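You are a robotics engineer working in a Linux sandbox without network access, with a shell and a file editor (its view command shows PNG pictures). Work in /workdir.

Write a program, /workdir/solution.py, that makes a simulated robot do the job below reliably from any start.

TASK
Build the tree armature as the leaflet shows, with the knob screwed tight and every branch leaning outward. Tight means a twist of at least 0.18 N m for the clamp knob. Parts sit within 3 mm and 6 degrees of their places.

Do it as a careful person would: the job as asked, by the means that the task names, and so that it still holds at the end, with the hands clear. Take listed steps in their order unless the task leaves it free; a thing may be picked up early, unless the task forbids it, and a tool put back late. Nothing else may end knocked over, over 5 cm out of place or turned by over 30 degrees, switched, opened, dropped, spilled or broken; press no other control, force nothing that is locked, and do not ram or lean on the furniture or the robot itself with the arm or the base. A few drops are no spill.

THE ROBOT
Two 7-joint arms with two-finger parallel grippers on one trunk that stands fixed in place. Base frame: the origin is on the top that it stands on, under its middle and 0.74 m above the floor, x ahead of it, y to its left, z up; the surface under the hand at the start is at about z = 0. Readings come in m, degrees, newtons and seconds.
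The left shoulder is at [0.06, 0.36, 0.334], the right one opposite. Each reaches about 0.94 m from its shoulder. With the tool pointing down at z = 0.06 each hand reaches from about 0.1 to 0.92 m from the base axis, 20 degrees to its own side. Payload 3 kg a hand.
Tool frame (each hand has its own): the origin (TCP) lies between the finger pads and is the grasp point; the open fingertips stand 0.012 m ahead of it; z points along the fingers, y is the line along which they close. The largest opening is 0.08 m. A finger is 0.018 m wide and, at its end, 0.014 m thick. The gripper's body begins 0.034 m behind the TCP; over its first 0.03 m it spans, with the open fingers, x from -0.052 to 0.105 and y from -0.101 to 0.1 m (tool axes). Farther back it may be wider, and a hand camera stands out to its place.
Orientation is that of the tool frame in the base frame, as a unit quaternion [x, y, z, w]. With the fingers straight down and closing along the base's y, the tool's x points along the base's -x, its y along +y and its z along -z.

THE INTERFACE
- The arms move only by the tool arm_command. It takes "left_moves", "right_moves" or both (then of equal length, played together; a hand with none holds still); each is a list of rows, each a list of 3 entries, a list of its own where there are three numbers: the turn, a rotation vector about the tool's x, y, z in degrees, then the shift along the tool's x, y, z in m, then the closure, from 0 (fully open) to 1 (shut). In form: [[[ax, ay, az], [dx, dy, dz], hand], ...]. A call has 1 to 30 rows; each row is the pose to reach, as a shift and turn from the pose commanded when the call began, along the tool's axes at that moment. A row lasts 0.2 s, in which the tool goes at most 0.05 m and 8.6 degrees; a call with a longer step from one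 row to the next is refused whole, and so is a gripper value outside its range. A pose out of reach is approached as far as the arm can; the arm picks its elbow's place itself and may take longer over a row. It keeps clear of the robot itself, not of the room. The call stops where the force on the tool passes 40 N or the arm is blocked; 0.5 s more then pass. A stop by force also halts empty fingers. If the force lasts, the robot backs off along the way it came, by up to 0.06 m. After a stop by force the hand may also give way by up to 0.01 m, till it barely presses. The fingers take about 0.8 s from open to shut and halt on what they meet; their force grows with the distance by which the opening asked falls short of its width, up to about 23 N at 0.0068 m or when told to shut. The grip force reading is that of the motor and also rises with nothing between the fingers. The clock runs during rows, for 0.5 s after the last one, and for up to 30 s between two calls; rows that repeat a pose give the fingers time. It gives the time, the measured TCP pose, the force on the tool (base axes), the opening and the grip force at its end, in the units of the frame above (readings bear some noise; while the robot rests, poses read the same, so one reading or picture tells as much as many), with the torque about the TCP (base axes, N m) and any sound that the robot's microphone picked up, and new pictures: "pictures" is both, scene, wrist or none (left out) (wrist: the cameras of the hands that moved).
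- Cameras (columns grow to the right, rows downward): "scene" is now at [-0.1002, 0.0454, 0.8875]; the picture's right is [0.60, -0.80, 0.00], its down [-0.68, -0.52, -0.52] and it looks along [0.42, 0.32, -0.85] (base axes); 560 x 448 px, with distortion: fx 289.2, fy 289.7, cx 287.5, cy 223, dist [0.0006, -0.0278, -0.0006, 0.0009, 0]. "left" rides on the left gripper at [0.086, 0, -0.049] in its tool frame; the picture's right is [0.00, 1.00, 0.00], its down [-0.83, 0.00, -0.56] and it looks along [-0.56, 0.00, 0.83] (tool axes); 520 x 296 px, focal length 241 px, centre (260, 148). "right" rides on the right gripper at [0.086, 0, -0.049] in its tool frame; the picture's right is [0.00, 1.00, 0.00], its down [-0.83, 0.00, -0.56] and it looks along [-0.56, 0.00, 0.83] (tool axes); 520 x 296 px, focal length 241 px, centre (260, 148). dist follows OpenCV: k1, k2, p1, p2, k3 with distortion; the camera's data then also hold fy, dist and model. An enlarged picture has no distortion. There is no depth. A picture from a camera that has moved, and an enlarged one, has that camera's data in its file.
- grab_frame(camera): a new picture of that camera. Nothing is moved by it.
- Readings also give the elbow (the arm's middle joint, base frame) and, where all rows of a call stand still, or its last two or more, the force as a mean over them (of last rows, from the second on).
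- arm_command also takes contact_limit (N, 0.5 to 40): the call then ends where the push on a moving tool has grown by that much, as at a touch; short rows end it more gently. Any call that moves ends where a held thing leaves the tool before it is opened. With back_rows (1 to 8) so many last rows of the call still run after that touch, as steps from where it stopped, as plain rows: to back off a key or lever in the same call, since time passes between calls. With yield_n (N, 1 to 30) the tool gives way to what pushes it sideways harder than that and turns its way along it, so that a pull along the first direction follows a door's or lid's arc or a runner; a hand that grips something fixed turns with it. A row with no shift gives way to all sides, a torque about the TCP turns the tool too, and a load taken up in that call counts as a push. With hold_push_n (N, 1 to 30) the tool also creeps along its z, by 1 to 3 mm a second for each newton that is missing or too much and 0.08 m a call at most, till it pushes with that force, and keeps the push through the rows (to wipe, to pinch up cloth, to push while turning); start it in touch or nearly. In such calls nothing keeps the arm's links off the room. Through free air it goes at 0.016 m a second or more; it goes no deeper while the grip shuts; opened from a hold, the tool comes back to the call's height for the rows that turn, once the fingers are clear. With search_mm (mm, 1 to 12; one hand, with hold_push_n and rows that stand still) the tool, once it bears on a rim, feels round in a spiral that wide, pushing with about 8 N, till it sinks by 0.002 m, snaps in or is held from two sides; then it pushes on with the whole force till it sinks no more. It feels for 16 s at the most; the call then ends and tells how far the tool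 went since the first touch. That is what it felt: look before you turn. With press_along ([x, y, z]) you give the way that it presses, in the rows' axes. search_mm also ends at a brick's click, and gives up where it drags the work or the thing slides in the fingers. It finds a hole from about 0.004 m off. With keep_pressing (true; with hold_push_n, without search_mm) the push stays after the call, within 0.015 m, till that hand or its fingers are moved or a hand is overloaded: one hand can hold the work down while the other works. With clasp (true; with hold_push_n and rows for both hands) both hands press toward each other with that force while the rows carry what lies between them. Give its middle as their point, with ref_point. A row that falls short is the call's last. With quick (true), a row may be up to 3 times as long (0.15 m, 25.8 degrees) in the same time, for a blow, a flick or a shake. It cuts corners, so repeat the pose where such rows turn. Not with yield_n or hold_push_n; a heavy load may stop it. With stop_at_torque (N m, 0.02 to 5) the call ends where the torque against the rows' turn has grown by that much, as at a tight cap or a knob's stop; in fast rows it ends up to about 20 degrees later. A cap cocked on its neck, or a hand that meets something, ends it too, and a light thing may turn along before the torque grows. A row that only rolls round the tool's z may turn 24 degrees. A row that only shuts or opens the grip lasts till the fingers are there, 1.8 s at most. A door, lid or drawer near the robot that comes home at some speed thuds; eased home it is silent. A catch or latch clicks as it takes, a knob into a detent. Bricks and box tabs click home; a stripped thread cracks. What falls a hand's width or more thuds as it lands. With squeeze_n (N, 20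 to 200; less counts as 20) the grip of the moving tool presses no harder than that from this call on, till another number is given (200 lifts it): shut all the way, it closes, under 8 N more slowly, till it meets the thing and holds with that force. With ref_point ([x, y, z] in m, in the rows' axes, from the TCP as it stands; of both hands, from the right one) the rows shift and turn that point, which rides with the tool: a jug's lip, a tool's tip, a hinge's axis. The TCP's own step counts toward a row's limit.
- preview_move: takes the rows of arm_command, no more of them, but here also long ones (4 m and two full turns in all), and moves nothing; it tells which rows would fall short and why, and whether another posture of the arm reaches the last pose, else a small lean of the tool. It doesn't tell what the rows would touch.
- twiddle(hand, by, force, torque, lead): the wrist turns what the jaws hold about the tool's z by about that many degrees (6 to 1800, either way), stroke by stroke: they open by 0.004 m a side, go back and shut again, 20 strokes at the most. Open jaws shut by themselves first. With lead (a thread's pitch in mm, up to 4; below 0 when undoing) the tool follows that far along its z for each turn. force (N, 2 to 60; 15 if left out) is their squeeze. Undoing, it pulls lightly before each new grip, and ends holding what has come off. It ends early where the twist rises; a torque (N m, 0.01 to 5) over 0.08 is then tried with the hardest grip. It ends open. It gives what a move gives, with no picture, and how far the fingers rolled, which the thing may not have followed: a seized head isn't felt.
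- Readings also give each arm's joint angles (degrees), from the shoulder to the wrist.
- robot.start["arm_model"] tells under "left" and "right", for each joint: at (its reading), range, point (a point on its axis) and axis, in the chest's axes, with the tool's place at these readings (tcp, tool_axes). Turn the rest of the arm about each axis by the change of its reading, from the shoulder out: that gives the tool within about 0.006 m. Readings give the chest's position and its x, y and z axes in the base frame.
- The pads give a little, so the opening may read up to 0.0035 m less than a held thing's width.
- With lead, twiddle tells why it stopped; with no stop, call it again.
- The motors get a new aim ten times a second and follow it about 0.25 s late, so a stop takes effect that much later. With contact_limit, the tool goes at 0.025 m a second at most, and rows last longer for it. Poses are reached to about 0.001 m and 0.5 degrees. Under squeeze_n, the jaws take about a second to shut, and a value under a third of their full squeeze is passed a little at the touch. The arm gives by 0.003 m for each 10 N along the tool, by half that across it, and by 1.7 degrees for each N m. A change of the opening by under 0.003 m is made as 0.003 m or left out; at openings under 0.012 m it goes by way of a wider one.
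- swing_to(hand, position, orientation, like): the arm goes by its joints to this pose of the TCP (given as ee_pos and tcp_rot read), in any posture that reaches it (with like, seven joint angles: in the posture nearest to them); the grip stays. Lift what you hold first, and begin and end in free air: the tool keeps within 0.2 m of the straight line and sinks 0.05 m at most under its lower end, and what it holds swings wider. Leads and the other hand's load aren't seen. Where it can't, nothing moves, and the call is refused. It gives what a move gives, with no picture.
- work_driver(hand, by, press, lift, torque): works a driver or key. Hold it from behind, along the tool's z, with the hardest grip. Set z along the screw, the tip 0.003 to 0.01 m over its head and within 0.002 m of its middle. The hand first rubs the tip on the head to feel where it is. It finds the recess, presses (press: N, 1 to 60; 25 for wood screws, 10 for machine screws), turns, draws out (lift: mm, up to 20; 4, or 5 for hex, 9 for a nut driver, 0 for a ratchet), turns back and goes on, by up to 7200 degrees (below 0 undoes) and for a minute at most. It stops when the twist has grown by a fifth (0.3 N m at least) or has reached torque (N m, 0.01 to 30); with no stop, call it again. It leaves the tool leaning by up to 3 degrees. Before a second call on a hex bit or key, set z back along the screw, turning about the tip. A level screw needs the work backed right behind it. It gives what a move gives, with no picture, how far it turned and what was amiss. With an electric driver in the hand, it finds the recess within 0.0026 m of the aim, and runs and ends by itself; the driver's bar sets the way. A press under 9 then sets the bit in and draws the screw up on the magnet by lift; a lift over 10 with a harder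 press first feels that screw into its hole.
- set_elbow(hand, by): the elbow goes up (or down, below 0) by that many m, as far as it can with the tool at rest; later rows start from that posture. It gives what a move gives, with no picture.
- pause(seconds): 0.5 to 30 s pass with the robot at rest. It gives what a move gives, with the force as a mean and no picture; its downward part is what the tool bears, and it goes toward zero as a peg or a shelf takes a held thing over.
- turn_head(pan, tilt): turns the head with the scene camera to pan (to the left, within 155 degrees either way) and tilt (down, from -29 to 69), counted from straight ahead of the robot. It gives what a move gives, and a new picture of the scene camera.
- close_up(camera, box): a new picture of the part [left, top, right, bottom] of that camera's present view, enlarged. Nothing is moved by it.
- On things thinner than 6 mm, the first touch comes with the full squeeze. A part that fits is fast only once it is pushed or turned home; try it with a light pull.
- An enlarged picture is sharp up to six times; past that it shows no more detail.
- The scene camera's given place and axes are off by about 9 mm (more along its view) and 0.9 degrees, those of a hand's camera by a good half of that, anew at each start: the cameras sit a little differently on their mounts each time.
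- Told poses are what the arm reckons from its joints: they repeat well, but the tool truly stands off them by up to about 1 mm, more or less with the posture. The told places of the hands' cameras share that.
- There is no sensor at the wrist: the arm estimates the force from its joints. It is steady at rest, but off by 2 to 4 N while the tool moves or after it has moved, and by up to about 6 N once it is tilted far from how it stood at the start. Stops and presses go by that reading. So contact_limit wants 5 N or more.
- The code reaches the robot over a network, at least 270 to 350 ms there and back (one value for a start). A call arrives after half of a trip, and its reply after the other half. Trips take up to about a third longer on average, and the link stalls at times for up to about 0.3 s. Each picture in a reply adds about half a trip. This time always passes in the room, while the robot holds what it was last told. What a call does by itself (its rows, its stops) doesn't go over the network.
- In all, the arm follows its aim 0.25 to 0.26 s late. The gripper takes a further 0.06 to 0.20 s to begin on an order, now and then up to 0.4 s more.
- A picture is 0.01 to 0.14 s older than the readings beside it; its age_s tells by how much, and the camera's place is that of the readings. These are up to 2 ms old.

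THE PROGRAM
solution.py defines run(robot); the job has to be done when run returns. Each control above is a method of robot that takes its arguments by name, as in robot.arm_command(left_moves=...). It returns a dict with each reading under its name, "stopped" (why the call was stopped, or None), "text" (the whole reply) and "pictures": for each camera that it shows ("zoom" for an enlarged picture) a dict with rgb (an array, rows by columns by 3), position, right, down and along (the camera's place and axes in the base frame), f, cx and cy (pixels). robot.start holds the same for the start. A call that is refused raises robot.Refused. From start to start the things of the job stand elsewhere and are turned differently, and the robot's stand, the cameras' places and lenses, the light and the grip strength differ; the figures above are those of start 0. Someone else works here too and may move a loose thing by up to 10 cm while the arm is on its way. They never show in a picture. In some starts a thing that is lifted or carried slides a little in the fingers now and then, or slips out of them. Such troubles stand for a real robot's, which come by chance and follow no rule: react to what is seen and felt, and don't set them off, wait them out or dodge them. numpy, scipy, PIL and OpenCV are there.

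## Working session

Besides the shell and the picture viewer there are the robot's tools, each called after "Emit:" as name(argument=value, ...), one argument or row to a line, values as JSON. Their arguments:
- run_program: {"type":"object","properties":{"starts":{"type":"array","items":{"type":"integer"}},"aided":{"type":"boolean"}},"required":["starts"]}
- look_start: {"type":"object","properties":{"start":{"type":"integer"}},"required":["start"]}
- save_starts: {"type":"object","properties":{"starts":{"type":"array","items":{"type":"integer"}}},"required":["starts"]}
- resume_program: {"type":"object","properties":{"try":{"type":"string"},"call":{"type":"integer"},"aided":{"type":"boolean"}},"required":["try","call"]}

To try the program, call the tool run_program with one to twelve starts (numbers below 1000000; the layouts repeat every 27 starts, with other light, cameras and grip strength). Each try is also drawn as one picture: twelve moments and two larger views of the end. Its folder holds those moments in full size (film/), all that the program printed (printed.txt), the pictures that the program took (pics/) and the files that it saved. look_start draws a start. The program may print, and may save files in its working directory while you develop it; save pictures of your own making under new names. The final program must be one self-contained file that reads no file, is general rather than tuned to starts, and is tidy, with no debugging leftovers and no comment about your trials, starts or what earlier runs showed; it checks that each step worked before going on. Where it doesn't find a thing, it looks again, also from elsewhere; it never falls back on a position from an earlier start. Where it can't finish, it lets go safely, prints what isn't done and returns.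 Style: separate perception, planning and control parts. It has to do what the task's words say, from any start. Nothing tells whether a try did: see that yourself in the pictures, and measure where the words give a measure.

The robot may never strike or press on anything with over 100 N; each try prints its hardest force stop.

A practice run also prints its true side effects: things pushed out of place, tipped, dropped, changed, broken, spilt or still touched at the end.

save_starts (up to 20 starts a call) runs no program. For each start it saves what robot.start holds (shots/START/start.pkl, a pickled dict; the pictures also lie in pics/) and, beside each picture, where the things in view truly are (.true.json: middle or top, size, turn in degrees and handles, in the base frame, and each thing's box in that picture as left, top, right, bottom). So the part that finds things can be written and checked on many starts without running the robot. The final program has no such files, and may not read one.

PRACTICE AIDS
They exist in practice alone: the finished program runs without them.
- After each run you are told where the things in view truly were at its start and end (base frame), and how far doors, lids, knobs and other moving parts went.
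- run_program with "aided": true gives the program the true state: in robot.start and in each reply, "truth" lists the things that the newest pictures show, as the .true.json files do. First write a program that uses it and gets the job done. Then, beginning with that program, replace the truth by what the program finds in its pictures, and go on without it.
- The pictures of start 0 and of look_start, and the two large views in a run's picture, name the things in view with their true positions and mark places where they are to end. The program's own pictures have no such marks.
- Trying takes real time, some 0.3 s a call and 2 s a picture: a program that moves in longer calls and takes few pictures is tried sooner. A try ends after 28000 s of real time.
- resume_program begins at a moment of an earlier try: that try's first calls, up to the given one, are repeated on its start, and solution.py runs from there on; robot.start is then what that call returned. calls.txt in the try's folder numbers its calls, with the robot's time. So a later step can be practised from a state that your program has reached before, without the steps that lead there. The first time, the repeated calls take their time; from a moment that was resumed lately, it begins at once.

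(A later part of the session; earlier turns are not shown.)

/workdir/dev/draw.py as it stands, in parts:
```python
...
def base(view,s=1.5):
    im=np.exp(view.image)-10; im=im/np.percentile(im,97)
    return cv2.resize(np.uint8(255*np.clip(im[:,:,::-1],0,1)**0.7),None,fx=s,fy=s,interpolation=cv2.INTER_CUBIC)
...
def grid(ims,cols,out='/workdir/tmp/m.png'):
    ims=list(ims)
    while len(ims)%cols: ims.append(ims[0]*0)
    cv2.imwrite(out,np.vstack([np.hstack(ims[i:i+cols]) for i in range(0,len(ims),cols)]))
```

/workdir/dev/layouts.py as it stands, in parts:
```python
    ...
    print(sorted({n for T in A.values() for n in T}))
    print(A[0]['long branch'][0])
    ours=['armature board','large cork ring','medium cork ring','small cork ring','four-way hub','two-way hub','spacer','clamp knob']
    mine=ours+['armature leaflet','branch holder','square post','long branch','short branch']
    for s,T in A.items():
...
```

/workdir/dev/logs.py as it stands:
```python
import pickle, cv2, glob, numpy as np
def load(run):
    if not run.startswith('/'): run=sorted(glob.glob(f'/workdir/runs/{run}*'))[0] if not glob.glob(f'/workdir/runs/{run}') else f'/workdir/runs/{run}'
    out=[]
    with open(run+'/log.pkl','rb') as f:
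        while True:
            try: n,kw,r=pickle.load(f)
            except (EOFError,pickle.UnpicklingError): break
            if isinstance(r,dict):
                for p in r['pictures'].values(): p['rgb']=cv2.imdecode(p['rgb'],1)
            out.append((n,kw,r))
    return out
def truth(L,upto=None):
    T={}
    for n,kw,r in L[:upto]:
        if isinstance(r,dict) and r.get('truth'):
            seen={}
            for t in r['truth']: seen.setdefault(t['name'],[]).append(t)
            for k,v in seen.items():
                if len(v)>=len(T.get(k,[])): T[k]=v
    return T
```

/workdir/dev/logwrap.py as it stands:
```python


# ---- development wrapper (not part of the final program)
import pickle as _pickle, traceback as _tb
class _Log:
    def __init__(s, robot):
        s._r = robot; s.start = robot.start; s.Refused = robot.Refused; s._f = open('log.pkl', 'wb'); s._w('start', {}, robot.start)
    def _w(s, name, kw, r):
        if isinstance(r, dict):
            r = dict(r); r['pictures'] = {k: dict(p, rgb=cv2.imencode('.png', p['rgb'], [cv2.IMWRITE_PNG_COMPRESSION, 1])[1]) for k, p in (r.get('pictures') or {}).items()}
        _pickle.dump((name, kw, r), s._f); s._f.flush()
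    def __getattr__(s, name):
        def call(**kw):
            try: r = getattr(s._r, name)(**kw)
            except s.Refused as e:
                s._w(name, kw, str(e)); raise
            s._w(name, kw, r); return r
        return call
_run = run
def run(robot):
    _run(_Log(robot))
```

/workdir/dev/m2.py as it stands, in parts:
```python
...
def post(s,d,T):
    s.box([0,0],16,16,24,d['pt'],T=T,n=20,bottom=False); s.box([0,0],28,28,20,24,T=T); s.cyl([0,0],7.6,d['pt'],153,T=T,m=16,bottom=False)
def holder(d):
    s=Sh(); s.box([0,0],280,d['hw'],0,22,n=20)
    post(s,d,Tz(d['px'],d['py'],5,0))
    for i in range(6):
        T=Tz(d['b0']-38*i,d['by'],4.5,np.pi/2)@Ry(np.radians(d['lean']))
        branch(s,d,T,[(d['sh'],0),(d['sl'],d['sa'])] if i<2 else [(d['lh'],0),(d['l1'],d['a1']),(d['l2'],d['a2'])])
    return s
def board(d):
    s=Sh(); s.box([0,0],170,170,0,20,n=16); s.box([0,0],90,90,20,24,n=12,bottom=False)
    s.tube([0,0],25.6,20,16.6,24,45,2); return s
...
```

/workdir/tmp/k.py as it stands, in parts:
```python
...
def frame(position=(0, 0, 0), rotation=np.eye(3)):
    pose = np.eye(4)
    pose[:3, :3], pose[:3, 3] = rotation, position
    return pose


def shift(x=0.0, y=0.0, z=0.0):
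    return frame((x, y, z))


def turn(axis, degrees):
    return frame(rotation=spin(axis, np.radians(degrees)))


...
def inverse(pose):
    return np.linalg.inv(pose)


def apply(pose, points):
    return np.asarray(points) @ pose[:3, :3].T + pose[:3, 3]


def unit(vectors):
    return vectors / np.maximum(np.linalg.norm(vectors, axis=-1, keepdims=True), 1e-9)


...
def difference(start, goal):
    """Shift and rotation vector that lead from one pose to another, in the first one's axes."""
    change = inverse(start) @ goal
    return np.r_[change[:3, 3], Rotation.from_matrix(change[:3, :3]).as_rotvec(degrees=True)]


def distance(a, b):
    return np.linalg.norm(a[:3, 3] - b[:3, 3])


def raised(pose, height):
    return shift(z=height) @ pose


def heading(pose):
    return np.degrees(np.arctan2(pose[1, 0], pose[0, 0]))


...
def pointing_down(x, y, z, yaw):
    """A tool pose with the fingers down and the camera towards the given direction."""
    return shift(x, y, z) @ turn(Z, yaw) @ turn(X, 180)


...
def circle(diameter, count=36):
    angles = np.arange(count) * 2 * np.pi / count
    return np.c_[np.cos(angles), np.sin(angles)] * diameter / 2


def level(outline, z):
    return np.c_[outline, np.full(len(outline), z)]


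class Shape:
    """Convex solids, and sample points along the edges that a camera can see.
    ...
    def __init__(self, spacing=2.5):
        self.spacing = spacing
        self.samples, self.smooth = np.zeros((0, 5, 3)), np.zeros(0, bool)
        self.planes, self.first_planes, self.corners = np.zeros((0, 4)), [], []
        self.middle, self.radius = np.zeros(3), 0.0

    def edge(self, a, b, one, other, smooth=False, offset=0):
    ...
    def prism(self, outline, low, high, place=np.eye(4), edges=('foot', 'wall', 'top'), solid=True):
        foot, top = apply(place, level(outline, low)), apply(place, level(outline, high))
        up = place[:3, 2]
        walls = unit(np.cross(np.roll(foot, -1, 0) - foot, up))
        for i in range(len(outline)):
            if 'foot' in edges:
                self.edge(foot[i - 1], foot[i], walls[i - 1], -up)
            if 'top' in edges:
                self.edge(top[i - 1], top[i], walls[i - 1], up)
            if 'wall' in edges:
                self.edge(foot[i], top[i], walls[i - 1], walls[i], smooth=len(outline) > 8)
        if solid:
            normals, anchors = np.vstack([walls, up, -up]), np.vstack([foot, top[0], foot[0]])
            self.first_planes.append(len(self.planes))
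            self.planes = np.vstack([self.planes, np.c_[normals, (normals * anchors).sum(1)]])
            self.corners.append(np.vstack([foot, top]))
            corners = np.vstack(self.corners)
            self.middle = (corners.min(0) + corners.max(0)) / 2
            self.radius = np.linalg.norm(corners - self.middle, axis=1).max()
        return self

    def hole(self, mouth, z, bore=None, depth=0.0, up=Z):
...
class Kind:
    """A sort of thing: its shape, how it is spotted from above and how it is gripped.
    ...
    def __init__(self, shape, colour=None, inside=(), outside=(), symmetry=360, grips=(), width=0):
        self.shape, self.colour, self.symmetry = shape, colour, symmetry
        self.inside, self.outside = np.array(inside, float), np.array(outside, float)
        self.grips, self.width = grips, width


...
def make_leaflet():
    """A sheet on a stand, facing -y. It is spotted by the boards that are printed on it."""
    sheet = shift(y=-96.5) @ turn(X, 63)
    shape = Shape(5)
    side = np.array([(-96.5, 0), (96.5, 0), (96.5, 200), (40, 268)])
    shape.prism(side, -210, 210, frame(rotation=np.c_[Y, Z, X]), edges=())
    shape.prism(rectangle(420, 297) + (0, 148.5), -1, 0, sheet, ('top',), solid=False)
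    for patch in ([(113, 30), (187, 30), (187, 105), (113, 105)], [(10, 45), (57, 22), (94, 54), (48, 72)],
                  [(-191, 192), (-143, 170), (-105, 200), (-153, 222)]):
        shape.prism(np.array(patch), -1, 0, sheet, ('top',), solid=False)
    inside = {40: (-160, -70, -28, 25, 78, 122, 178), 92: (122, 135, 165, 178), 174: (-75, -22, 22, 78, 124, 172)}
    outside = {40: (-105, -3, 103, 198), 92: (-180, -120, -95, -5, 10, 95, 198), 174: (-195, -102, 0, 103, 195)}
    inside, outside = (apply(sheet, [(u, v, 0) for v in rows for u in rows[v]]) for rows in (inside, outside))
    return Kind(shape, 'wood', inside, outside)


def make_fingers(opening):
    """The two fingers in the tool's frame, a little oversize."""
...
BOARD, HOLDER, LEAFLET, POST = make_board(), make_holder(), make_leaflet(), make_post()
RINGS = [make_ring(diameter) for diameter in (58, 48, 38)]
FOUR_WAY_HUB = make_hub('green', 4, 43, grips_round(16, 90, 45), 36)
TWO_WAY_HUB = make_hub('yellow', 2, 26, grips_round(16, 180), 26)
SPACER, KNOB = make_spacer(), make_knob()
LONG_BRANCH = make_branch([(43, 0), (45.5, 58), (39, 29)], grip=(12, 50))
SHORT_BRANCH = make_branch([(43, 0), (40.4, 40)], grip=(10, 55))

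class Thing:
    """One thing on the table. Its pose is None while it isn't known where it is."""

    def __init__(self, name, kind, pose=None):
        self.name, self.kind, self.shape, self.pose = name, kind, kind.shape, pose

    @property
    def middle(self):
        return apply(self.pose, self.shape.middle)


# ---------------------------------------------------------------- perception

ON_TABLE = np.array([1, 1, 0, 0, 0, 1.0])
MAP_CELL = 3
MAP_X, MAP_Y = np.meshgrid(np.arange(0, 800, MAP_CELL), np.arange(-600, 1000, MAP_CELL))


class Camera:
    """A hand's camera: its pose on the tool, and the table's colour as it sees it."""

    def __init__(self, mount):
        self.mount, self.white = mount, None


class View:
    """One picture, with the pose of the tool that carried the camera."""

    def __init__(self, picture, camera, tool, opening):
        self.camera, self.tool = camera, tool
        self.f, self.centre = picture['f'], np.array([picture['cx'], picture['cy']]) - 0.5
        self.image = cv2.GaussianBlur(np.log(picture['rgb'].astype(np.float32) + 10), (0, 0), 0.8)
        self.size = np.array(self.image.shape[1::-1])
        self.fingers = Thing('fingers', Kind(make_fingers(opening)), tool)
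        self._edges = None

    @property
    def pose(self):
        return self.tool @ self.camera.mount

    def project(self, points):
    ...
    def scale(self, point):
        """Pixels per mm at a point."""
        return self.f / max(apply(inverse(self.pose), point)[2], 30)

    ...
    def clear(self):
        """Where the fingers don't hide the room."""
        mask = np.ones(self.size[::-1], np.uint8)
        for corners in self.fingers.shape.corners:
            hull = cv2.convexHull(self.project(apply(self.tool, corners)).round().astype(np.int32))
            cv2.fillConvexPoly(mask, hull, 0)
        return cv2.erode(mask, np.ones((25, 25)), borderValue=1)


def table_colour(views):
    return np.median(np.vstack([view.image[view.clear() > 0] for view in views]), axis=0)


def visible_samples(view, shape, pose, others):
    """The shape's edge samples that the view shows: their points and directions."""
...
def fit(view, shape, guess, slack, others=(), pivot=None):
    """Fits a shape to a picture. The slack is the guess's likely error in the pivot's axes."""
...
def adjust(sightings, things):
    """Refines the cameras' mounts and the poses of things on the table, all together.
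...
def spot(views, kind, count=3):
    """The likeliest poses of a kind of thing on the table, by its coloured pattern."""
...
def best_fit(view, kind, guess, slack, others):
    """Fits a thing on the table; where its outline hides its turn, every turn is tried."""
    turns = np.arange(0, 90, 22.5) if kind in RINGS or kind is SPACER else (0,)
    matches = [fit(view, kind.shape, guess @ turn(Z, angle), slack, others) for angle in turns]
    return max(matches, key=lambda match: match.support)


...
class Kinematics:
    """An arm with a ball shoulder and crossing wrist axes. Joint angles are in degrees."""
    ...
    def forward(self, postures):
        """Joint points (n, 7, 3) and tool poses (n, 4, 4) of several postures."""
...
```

```bash
cd /workdir; python - <<'E'
import re
p='src/b_models.py'; s=open(p).read()
s=s.replace("""            normals, anchors = np.vstack([walls, up, -up]), np.vstack([foot, top[0], foot[0]])
            self.first_planes.append(len(self.planes))
            self.planes = np.vstack([self.planes, np.c_[normals, (normals * anchors).sum(1)]])
            self.corners.append(np.vstack([foot, top]))
            corners = np.vstack(self.corners)
            self.middle = (corners.min(0) + corners.max(0)) / 2
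            self.radius = np.linalg.norm(corners - self.middle, axis=1).max()
        return self
""","""            self.solid(foot, top)
        return self

    def solid(self, foot, top):
        up = unit(top[0] - foot[0])
        normals = np.vstack([unit(np.cross(np.roll(foot, -1, 0) - foot, up)), up, -up])
        self.first_planes.append(len(self.planes))
        self.planes = np.vstack([self.planes, np.c_[normals, (normals * np.vstack([foot, top[0], foot[0]])).sum(1)]])
        self.solids.append(np.vstack([foot, top]))
        self.corners = np.vstack(self.solids)
        self.middle = (self.corners.min(0) + self.corners.max(0)) / 2
        self.radius = np.linalg.norm(self.corners - self.middle, axis=1).max()

    def join(self, other, place):
        samples = other.samples @ place[:3, :3].T
        samples[:, ::4] += place[:3, 3]
        self.samples, self.smooth = np.concatenate([self.samples, samples]), np.r_[self.smooth, other.smooth]
        for corners in other.solids:
            self.solid(*np.split(apply(place, corners), 2))
""")
s=s.replace("""        self.planes, self.first_planes, self.corners = np.zeros((0, 4)), [], []
        self.middle, self.radius = np.zeros(3), 0.0
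""","""        self.planes, self.first_planes, self.solids = np.zeros((0, 4)), [], []
        self.corners, self.middle, self.radius = np.zeros((0, 3)), np.zeros(3), 0.0
""")
s=s.replace("""    for patch in ([(113, 30), (187, 30), (187, 105), (113, 105)], [(10, 45), (57, 22), (94, 54), (48, 72)],
                  [(-191, 192), (-143, 170), (-105, 200), (-153, 222)]):""","""    for patch in ([(112, 29), (188, 29), (188, 106), (112, 106)], [(5, 44), (59, 20), (97, 52), (48, 73)],
                  [(-198, 191), (-143, 169), (-102, 200), (-158, 222)]):""")
s=s[:s.index('class Thing:')]+'''class Thing:
    """One thing. It rides with its carrier, if it has one; its pose is None while unknown."""

    def __init__(self, name, kind, carrier=None, local=None):
        self.name, self.kind, self.shape = name, kind, kind.shape
        self.carrier, self.local = carrier, local

    @property
    def pose(self):
        if self.carrier is None:
            return self.local
        return None if self.carrier.pose is None else self.carrier.pose @ self.local

    @pose.setter
    def pose(self, pose):
        self.local = pose if self.carrier is None else inverse(self.carrier.pose) @ pose

    @property
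    def middle(self):
        return apply(self.pose, self.shape.middle)

    @property
    def corners(self):
        return apply(self.pose, self.shape.corners)

    @property
    def root(self):
        """The thing on the table that this one stands on, or itself."""
        return self.carrier.root if isinstance(self.carrier, Thing) else self

    def rides_on(self, other):
        return self is other or (isinstance(self.carrier, Thing) and self.carrier.rides_on(other))

    def hand_to(self, carrier):
        pose, self.carrier = self.pose, carrier
        self.pose = pose

    def lose(self):
        self.carrier = self.local = None

    def gap(self, points):
        return self.shape.gap(apply(inverse(self.pose), points))
'''
open(p,'w').write(s)
p='src/c_perception.py'; s=open(p).read()
s=s.replace("Thing('fingers', Kind(make_fingers(opening)), tool)","Thing('fingers', Kind(make_fingers(opening)), None, tool)").replace("for corners in self.fingers.shape.corners:","for corners in self.fingers.shape.solids:")
s=s.replace('''    """A hand's camera: its pose on the tool, and the table's colour as it sees it."""

    def __init__(self, mount):
        self.mount, self.white = mount, None
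''','''    """A hand's camera: its pose on the tool, its lens, and the table's colour as it sees it."""

    def __init__(self, picture, tool):
        axes = Rotation.from_matrix(np.c_[picture['right'], picture['down'], picture['along']]).as_matrix()
        self.mount = inverse(tool) @ frame(1000 * np.array(picture['position']), axes)
        self.f, self.centre = picture['f'], np.array([picture['cx'], picture['cy']])
        self.size = np.array(picture['rgb'].shape[1::-1])
        self.white = None

    def box(self, tool, points):
        """The part of the picture to enlarge so that it shows the points, or all of it."""
        middle, half = self.size / 2, self.size / 2
        if points is not None:
            local = apply(inverse(tool @ self.mount), points)
            pixels = np.clip(local[:, :2] / np.maximum(local[:, 2:], 1) * self.f + self.centre, 0, self.size)
            half = half * np.clip(((np.ptp(pixels, axis=0) + 30) / self.size).max(), 0.3, 1)
            middle = np.clip((pixels.min(0) + pixels.max(0)) / 2, half, self.size - half)
        return [int(round(value)) for value in (*(middle - half), *(middle + half))]
''')
open(p,'w').write(s)
E
cat > src/c2_scene.py <<'E'


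def best_fit(view, kind, guess, slack, others):
    """Fits a thing on the table; where its outline hides its turn, every turn is tried."""
    turns = np.arange(0, 90, 22.5) if kind in RINGS or kind is SPACER else (0,)
    matches = [fit(view, kind.shape, guess @ turn(Z, angle), slack, others) for angle in turns]
    return max(matches, key=lambda match: match.support)


def sight(views, thing, guess, slack, others, most=4):
    """Fits a thing in the views that show it best, and gives the sightings and their support."""
    def merit(view):
        shown = len(visible_samples(view, thing.shape, guess, others)[0])
        middle = apply(guess, thing.shape.middle)
        return shown * view.scale(middle) * unit(view.pose[:3, 3] - middle)[2]

    merits = np.array([merit(view) for view in views])
    chosen = [views[i] for i in np.argsort(-merits)[:most] if merits[i] > 0.2 * merits.max()]
    sightings = [(view, thing, best_fit(view, thing.kind, guess, slack, others)) for view in chosen]
    sightings.sort(key=lambda sighting: -sighting[2].support)
    support = np.mean([match.support for _, _, match in sightings[:2]] or 0)
    return [s for s in sightings if s[2].support > 0.4 and distance(s[2].pose, sightings[0][2].pose) < 25], support


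class Scene:
    """The things of the job, and where they are believed to be."""

    def __init__(self):
        self.board, self.holder, self.leaflet = Thing('board', BOARD), Thing('holder', HOLDER), Thing('leaflet', LEAFLET)
        self.rings = [Thing(f'{size} ring', kind) for size, kind in zip(('large', 'medium', 'small'), RINGS)]
        self.lower_hub, self.upper_hub = Thing('four-way hub', FOUR_WAY_HUB), Thing('two-way hub', TWO_WAY_HUB)
        self.spacer, self.knob = Thing('spacer', SPACER), Thing('knob', KNOB)
        self.post = Thing('post', POST, self.holder, shift(116.3, -8.5, 5))
        slots = [shift(38 * i - 120, -9, 5) @ turn(Z, 90) @ turn(Y, 3) for i in range(6)]
        self.long_branches = [Thing('long branch', LONG_BRANCH, self.holder, slot) for slot in slots[:4]]
        self.short_branches = [Thing('short branch', SHORT_BRANCH, self.holder, slot) for slot in slots[4:]]
        self.things = [self.board, self.leaflet, self.holder, *self.rings, self.lower_hub, self.upper_hub,
                       self.spacer, self.knob, self.post, *self.long_branches, *self.short_branches]

    def known(self, *without):
        return [thing for thing in self.things if thing.pose is not None and thing not in without]

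    def missing(self):
        return [thing for thing in self.things if thing.local is None]

    def group(self, base):
        """A thing with all that it carries: the members, and their joint shape."""
        members, shape = [thing for thing in self.things if thing.rides_on(base)], Shape()
        for member in members:
            shape.join(member.shape, inverse(base.pose) @ member.pose)
        return members, shape

    def identify(self, views, thing, least, error=3, most=4):
        """Finds a missing thing on the table, apart from the known ones. Gives its sightings, if any."""
        best, best_worth, others = [], 0, self.known()
        free = [(score, pose) for score, pose in spot(views, thing.kind, 12)
                if all(other.gap([pose[:3, 3] + 8 * Z])[0] > 6 for other in others)]
        for score, pose in free[:4]:
            if score + 1 > best_worth:
                sightings, support = sight(views, thing, pose, error * ON_TABLE, others, most)
                if support > least and score + support > best_worth:
                    best, best_worth = sightings, score + support
        if best:
            thing.pose = best[0][2].pose
        return best

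    def orient_holder(self, views):
        """Tells the holder's two ends apart by what stands in it."""
        members, shape = self.group(self.holder)
        whole, others = Thing('holder', Kind(shape)), self.known(*members)
        self.holder.pose = max((self.holder.pose @ turn(Z, angle) for angle in (0, 180)),
                               key=lambda pose: sight(views, whole, pose, ON_TABLE, others)[1])

    def calibrate(self, views):
        """Finds all things in views from all round, and corrects the cameras' mounts by them."""
        for camera in {view.camera for view in views}:
            camera.white = table_colour([view for view in views if view.camera is camera])
        sightings = self.identify(views, self.board, 0.4, error=6, most=8)
        if sightings:
            adjust(sightings, [self.board])
            sightings, _ = sight(views, self.board, self.board.pose, 2 * ON_TABLE, [], 8)
        sightings += self.find(views, 0.4)
        sure = [sighting for sighting in sightings if sighting[1] is not self.leaflet]
        if sure:
            adjust(sure, self.known())

    def find(self, views, least):
        """Looks for the missing things, and gives their sightings."""
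        sightings = []
        for thing in self.missing():
            found = self.identify(views, thing, least)
            if found and thing is self.holder:
                self.orient_holder(views)
                found, _ = sight(views, thing, thing.pose, ON_TABLE, self.known(thing))
            sightings += found
        return sightings

    def refit(self, view, thing, slack, pivot=None, whole=False):
        """Corrects a thing's pose from a view, and tells whether the view bears it out."""
        members, shape = self.group(thing) if whole else ([thing], thing.shape)
        others = self.known(*members)
        if thing.carrier is None and not whole:
            match = best_fit(view, thing.kind, thing.pose, np.array(slack), others)
        else:
            match = fit(view, shape, thing.pose, np.array(slack), others, pivot)
        if match.support > SURE:
            thing.pose = match.pose
        return match.support > SURE
E
sed -i 's/^ON_TABLE = .*/&\nSURE = 0.5/' src/c_perception.py
cat > src/d2_planner.py <<'E'


TILTS = (0, 15, 30, 45)
HOVER = 80
TRAVEL_HEIGHT = 305
LINK_RADIUS = 75
HEAD_POLE = np.array([(0, 0, z, 70) for z in range(0, 900, 80)])


def hand_balls(tool, opening):
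    """Balls (centre and radius) that fill a gripper with its camera and wrist."""
    finger = ((-2, 7, 5, 7), (2, 7, 5, 7), (0, 8, -6, 9), (0, 13, -22, 12))
    balls = [(x, side * (opening / 2 + out), z, radius) for side in (1, -1) for x, out, z, radius in finger]
    balls += [(x, y, -45, 11) for x in (-11, 11) for y in range(-90, 91, 12)]
    balls += [(0, y, z, 25) for y in range(-78, 79, 26) for z in (-65, -90)]
    balls += [(87, 0, -49, 19), (55, 0, -75, 12), (-37, 0, -63, 16), (-37, 0, -80, 16), (0, 0, -135, 50)]
    balls = np.array(balls)
    return np.c_[apply(tool, balls[:, :3]), balls[:, 3]]


def link_balls(kinematics, postures):
    """Balls along the upper arm and the forearm, for each posture."""
    joints = kinematics.forward(postures)[0]
    spans = [(0, 3, 0.5), (0, 3, 1), (3, 4, 0.25), (3, 4, 0.5), (3, 4, 0.75), (3, 4, 1), (4, 6, 1)]
    centres = np.stack([joints[:, a] + (joints[:, b] - joints[:, a]) * share for a, b, share in spans], 1)
    return np.dstack([centres, np.full(centres.shape[:2], LINK_RADIUS)])


def base_balls(kinematics):
    x, y, z = kinematics.shoulder
    return np.array([(x, y, 30, 80), (x, y, 140, 65), (x, y, 240, 75), (x, y, z, 120)])


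def clearance(balls, things, other_balls):
    """How far each ball is from the nearest thing or other ball."""
    gaps = (np.linalg.norm(balls[:, None, :3] - other_balls[:, :3], axis=2) - other_balls[:, 3]).min(1)
    for thing in things:
        near = np.linalg.norm(balls[:, :3] - thing.middle, axis=1) < thing.shape.radius + balls[:, 3] + 30
        if near.any():
            gaps[near] = np.minimum(gaps[near], thing.gap(balls[near, :3]))
    return gaps - balls[:, 3]


def crowding(gap, wanted):
    return np.where(gap > 0, 4 * np.maximum(1 - gap / wanted, 0) ** 2, np.inf)


def footprint(thing):
    """Points along a thing's outline, just above the table."""
    hull = cv2.convexHull(thing.corners[:, :2].astype(np.float32))[:, 0]
    sides = [np.linspace(a, b, int(np.linalg.norm(b - a) / 12) + 2) for a, b in zip(hull, np.roll(hull, 1, 0))]
    return level(np.vstack(sides), 8)


class Step:
    """A part's way onto its carrier.

    `seats` are its possible final poses in the carrier's frame. It can first touch at
    `entry` above the seat, is sighted from `view` above that and let go at `release`.
    """

    def __init__(self, part, carrier, seats, entry, view, release=0):
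        self.part, self.carrier, self.seats = part, carrier, seats
        self.entry, self.hover, self.release = entry, entry + view, release

    def pose(self, seat, height):
        return self.carrier.pose @ raised(seat, height)


def turned(seat, step):
    return [turn(Z, angle) @ seat for angle in range(0, 360, step)]


def assembly_steps(scene):
    """The leaflet's steps in their order. Each is worked out once the one before it is done."""
    def onto_post(part, height, seats=None):
        release = max(0, 125 - height - part.kind.grips[0][2, 3])
        return Step(part, scene.post, seats or turned(shift(z=height), 90), 153 - height, 50, release)

    yield Step(scene.post, scene.board, turned(shift(z=25), 90), 20, 30)
    for ring, height in zip(scene.rings, (24, 40, 56)):
        yield onto_post(ring, height)
    yield onto_post(scene.lower_hub, 72)
    yield onto_post(scene.spacer, 92)
    crosswise = [seat for seat in turned(shift(z=122), 90) if abs((scene.post.pose @ seat)[1, 0]) > 0.7]
    yield onto_post(scene.upper_hub, 122, crosswise)
    yield Step(scene.knob, scene.post, turned(shift(z=149.4), 30), 3.6, 40)
    for branches, hub, radius in ((scene.long_branches, scene.lower_hub, 43),
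                                  (scene.short_branches, scene.upper_hub, 26)):
        for branch, seat in zip(branches, turned(shift(radius, 0, 3), hub.kind.symmetry)):
            yield Step(branch, hub, [seat], 17, 30)


class Route:
    """A hand's way down to a pose: from the travelling height by way of a hover."""

    def __init__(self, hand, goal, hover, lookout):
        self.hand, self.goal, self.hover, self.lookout = hand, goal, hover, lookout
        self.cost, self.posture = np.inf, None


class Planner:
    """Chooses hands, grips and postures that are within reach and clear of everything."""

    def __init__(self, scene, hands):
        self.scene, self.hands, self.failed = scene, hands, []
        self.parking, self.surroundings = {}, {hand: HEAD_POLE for hand in hands}
        for hand in hands:
            x, y, _ = hand.kinematics.shoulder
            spot_y = y + 280 if y > 0 else y + 30
            self.parking[hand] = self.station(hand, pointing_down(x + 290, spot_y, 340, 180))
        for hand, other in itertools.permutations(hands):
            parked = self.parking[other]
            self.surroundings[hand] = np.vstack([HEAD_POLE, base_balls(other.kinematics), hand_balls(parked.goal, 80),
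                                                 link_balls(other.kinematics, parked.posture)[0]])

    def lookout(self, pose, hang=12):
        """The pose above this one at which a hand travels, well away from the shoulders."""
        pose = raised(pose, max(0, TRAVEL_HEIGHT + hang - pose[2, 3]))
        for hand in self.hands:
            outward = (pose[:3, 3] - hand.kinematics.shoulder) * (1, 1, 0)
            pose[:3, 3] += unit(outward) * max(0, 320 - np.linalg.norm(outward))
        return pose

    def route(self, hand, goal, hover, opening, part=None, hang=12):
        """Rates the way to a tool pose and picks the posture to begin it with."""
        route = Route(hand, goal, hover, self.lookout(hover, hang))
        halfway = frame((hover[:3, 3] + route.lookout[:3, 3]) / 2, hover[:3, :3])
        things, fixed, arm = self.scene.known(part), self.surroundings[hand], hand.kinematics
        cost = sum(10 for failed in self.failed if failed.hand is hand
                   and np.abs(difference(failed.goal, goal)).max() < 10)
        for pose in (goal, hover, halfway, route.lookout):
            balls, postures = hand_balls(pose, opening), arm.postures(pose)
            if not len(postures) or (balls[:, 2] - balls[:, 3]).min() < 1:
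                return route
            cost += crowding(clearance(balls, things, np.vstack([fixed, base_balls(arm)])).min(), 10)
            if np.isinf(cost):
                return route
            strain = arm.strain(postures)
            if route.posture is not None:
                strain += (((postures - route.posture) / 90) ** 2).sum(1)
            order = strain.argsort()[:30]
            links = link_balls(arm, postures[order])
            gaps = clearance(links.reshape(-1, 4), things, fixed).reshape(len(order), -1).min(1)
            strain = strain[order] + crowding(gaps, 40)
            route.posture = postures[order[strain.argmin()]]
            cost += strain.min() / 2
        route.cost = float(cost)
        return route

    def station(self, hand, pose):
        return self.route(hand, pose, pose, 80)

    def placing(self, hand, grip, step):
        """The best seat for a part that is held by this grip, and the route to it."""
        opening, hang = step.part.kind.width + 12, grip[2, 3]
        routes = [self.route(hand, step.pose(seat, step.release) @ grip, step.pose(seat, step.hover) @ grip,
                             opening, step.part, hang) for seat in step.seats]
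        best = int(np.argmin([route.cost for route in routes]))
        return step.seats[best], routes[best]

    def picking(self, part, onward, tilts=TILTS):
        """The best route to a grip on a part; `onward` rates what a hand then has to do."""
        best, least = None, np.inf
        for tilt, hand, grip in itertools.product(tilts, self.hands, part.kind.grips):
            grip = grip @ turn(Y, tilt)
            goal = part.pose @ grip
            hover = raised(goal, HOVER)
            cost = (tilt / 25) ** 2 + (0 if hand.is_near(hover) else 1.5)
            if cost < least:
                route = self.route(hand, goal, hover, part.kind.opening, part)
                cost += route.cost
            if cost < least:
                cost += onward(hand, grip)
            if cost < least:
                best, least = route, cost
        return best

    def board_shift(self, without=()):
        """Where to drag the board so that both arms reach it well: the cost and the shift."""
        board, (left, right) = self.scene.board, (hand.kinematics.shoulder for hand in self.hands)
        outlines = np.vstack([footprint(thing) for thing in self.scene.known(board, *without) if not thing.carrier])
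        ticks = np.arange(-240, 241, 10)
        shifts = level(np.array(list(itertools.product(ticks, ticks))), 0)
        room = np.array([board.gap(outlines - offset).min() for offset in shifts])
        spots = board.pose[:3, 3] + shifts
        cramped = 405 - np.linalg.norm((spots - left)[:, :2], axis=1)
        stretched = np.linalg.norm((spots - right)[:, :2], axis=1) - 730
        costs = (np.maximum(cramped, 0) / 25) ** 2 + (np.maximum(stretched, 0) / 25) ** 2
        costs += (np.linalg.norm(shifts, axis=1) / 200) ** 2 + (np.maximum(25 - room, 0) / 15) ** 2
        least_room = min(10, room[len(room) // 2] - 0.1)
        for best in costs.argsort():
            if all(board.gap(outlines - offset).min() > least_room for offset in np.linspace(shifts[best], 0, 20)):
                return costs[best], shifts[best]
E
python - <<'E'
p='/workdir/src/b_models.py'; s=open(p).read()
s=s.replace("""        self.grips, self.width = grips, width
""","""        self.grips, self.width, self.opening = grips, width, min(width + (20 if width > 10 else 14), 80)
""")
open(p,'w').write(s)
E
cat > dev/mk.sh <<'E'
#!/bin/bash
cd /workdir
cat src/a_geometry.py src/b_models.py src/c_perception.py src/c2_scene.py src/d1_kinematics.py src/d2_planner.py $(ls src/e_*.py src/f_*.py 2>/dev/null) > tmp/k.py
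if [ "$1" = dev ]; then cat tmp/k.py dev/logwrap.py > solution.py; fi
if [ "$1" = final ]; then cp tmp/k.py solution.py; fi
E
chmod +x dev/mk.sh; dev/mk.sh
cat > dev/t_plan.py <<'E'
import sys,time,pickle,os; sys.path.insert(0,'/workdir/dev'); sys.path.insert(0,'/workdir/tmp')
from logs import *
from k import *
np.set_printoptions(precision=1,suppress=True,linewidth=200)
def tool(st,h): return frame(1000*np.array(st[h+'_ee_pos']),Rotation.from_quat(st[h+'_tcp_rot']).as_matrix())
def views_of(L):
    st=L[0][2]; V=[]; cams={h:Camera(st['pictures'][h],tool(st,h)) for h in('left','right')}
    for n,kw,r in L:
        if isinstance(r,str): continue
        if 'left_ee_pos' in r: st=r
        if n=='close_up' and kw['box'][0]==0:
            h=kw['camera']; V.append(View(r['pictures']['zoom'],cams[h],tool(st,h),st[h+'_grip_width']*1000))
    return cams,V
class H:
    def __init__(s,st,side): s.side=side; s.kinematics=Kinematics(st,side)
    def is_near(s,p): return False
def scene_of(s):
    f=f'/workdir/tmp/scene{s}.pkl'; sc=Scene()
    if not os.path.exists(f):
        L=load(f'012_start{s}'); cams,V=views_of(L); sc.calibrate(V)
        pickle.dump(({k:v for k,v in L[0][2].items() if k!='pictures'},[t.local for t in sc.things]),open(f,'wb'))
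    st,loc=pickle.load(open(f,'rb'))
    for t,l in zip(sc.things,loc): t.local=l
    return st,sc
if __name__=='__main__':
  for s in sys.argv[1:]:
    t0=time.time(); st,sc=scene_of(s); hands=[H(st,h) for h in('left','right')]; pl=Planner(sc,hands)
    c,d=pl.board_shift(); p=sc.board.pose[:3,3]+d
    line=f'{int(s)%27} miss {[t.name for t in sc.missing()]} holder {heading(sc.holder.pose):.0f} cost {c:.1f} d {d[:2]} rl {np.hypot(*(p[:2]-(60,360))):.0f} rr {np.hypot(*(p[:2]-(60,-360))):.0f}'
    for t in sc.things[2:10]:
        c2,d2=pl.board_shift([t])
        if c2<c-0.5: line+=f' | -{t.name} {c2:.1f} {d2[:2]}'
    print(line,'%.1fs'%(time.time()-t0))
E
python dev/t_plan.py 27 28 29 31 32 33 34 36 38 39
```

```text
0 miss [] holder -95 cost 19.1 d [ 70 -20] rl 322 rr 797 | -four-way hub 3.1 [  60 -240] 9.0s
1 miss [] holder -73 cost 2.8 d [140 -10] rl 376 rr 713 | -four-way hub 1.2 [130 -70] 8.3s
2 miss [] holder -88 cost 16.0 d [ 40 -40] rl 306 rr 670 | -holder 2.1 [120 -30] | -four-way hub 0.7 [ 110 -110] 11.1s
4 miss [] holder -101 cost 4.6 d [ 30 -20] rl 356 rr 682 | -four-way hub 0.6 [  10 -150] 10.0s
5 miss [] holder -102 cost 11.3 d [ 50 -20] rl 344 rr 783 9.4s
6 miss [] holder -109 cost 3.8 d [ 50 -20] rl 360 rr 707 | -four-way hub 0.6 [  40 -140] 8.4s
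7 miss [] holder -88 cost 4.0 d [110 -30] rl 362 rr 694 | -four-way hub 2.1 [110 -70] 9.6s
9 miss [] holder -89 cost 1.8 d [ 70 -30] rl 381 rr 704 | -four-way hub 0.9 [ 60 -70] 10.9s
11 miss [] holder -107 cost 5.7 d [ 40 -30] rl 347 rr 677 | -four-way hub 1.7 [  30 -140] 11.2s
12 miss [] holder -76 cost 8.6 d [ 70 -50] rl 343 rr 761 | -four-way hub 6.3 [ 70 -80] 9.1s
```

```bash
cd /workdir; cat > dev/plot.py <<'E'
from t_plan import *
def plot(sc,extra=(),txt=''):
    im=np.full((400,280,3),255,np.uint8)
    def px(p): return np.int32(np.c_[np.array(p)[...,0]*0.38,(800-np.array(p)[...,1])*0.38])
    cv2.circle(im,tuple(px([[60,360]])[0].tolist()),int(400*.38),(200,200,255)); cv2.circle(im,tuple(px([[60,360]])[0].tolist()),int(80*.38),(0,0,0)); cv2.circle(im,tuple(px([[60,-360]])[0].tolist()),int(740*.38),(255,200,200))
    for t in sc.known():
        if t.carrier is None: cv2.polylines(im,[px(footprint(t))],True,{'green':(0,160,0),'yellow':(0,200,200),'brown':(30,80,160),'wood':(120,120,120),'dark':(0,0,0)}[t.kind.colour],1)
    for e in extra: cv2.polylines(im,[px(e)],True,(0,0,255),1)
    cv2.putText(im,txt,(3,14),0,0.5,(0,0,0)); im[:,-1]=0; im[-1]=0
    return im
if __name__=='__main__':
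    import draw; ims=[]
    for s in sys.argv[1:]:
        st,sc=scene_of(s); ims.append(plot(sc,txt=str(int(s)%27)))
    draw.grid(ims,5)
E
python dev/plot.py 27 28 29 31 32 33 34 36 38 39
```

```text
(no output)
```

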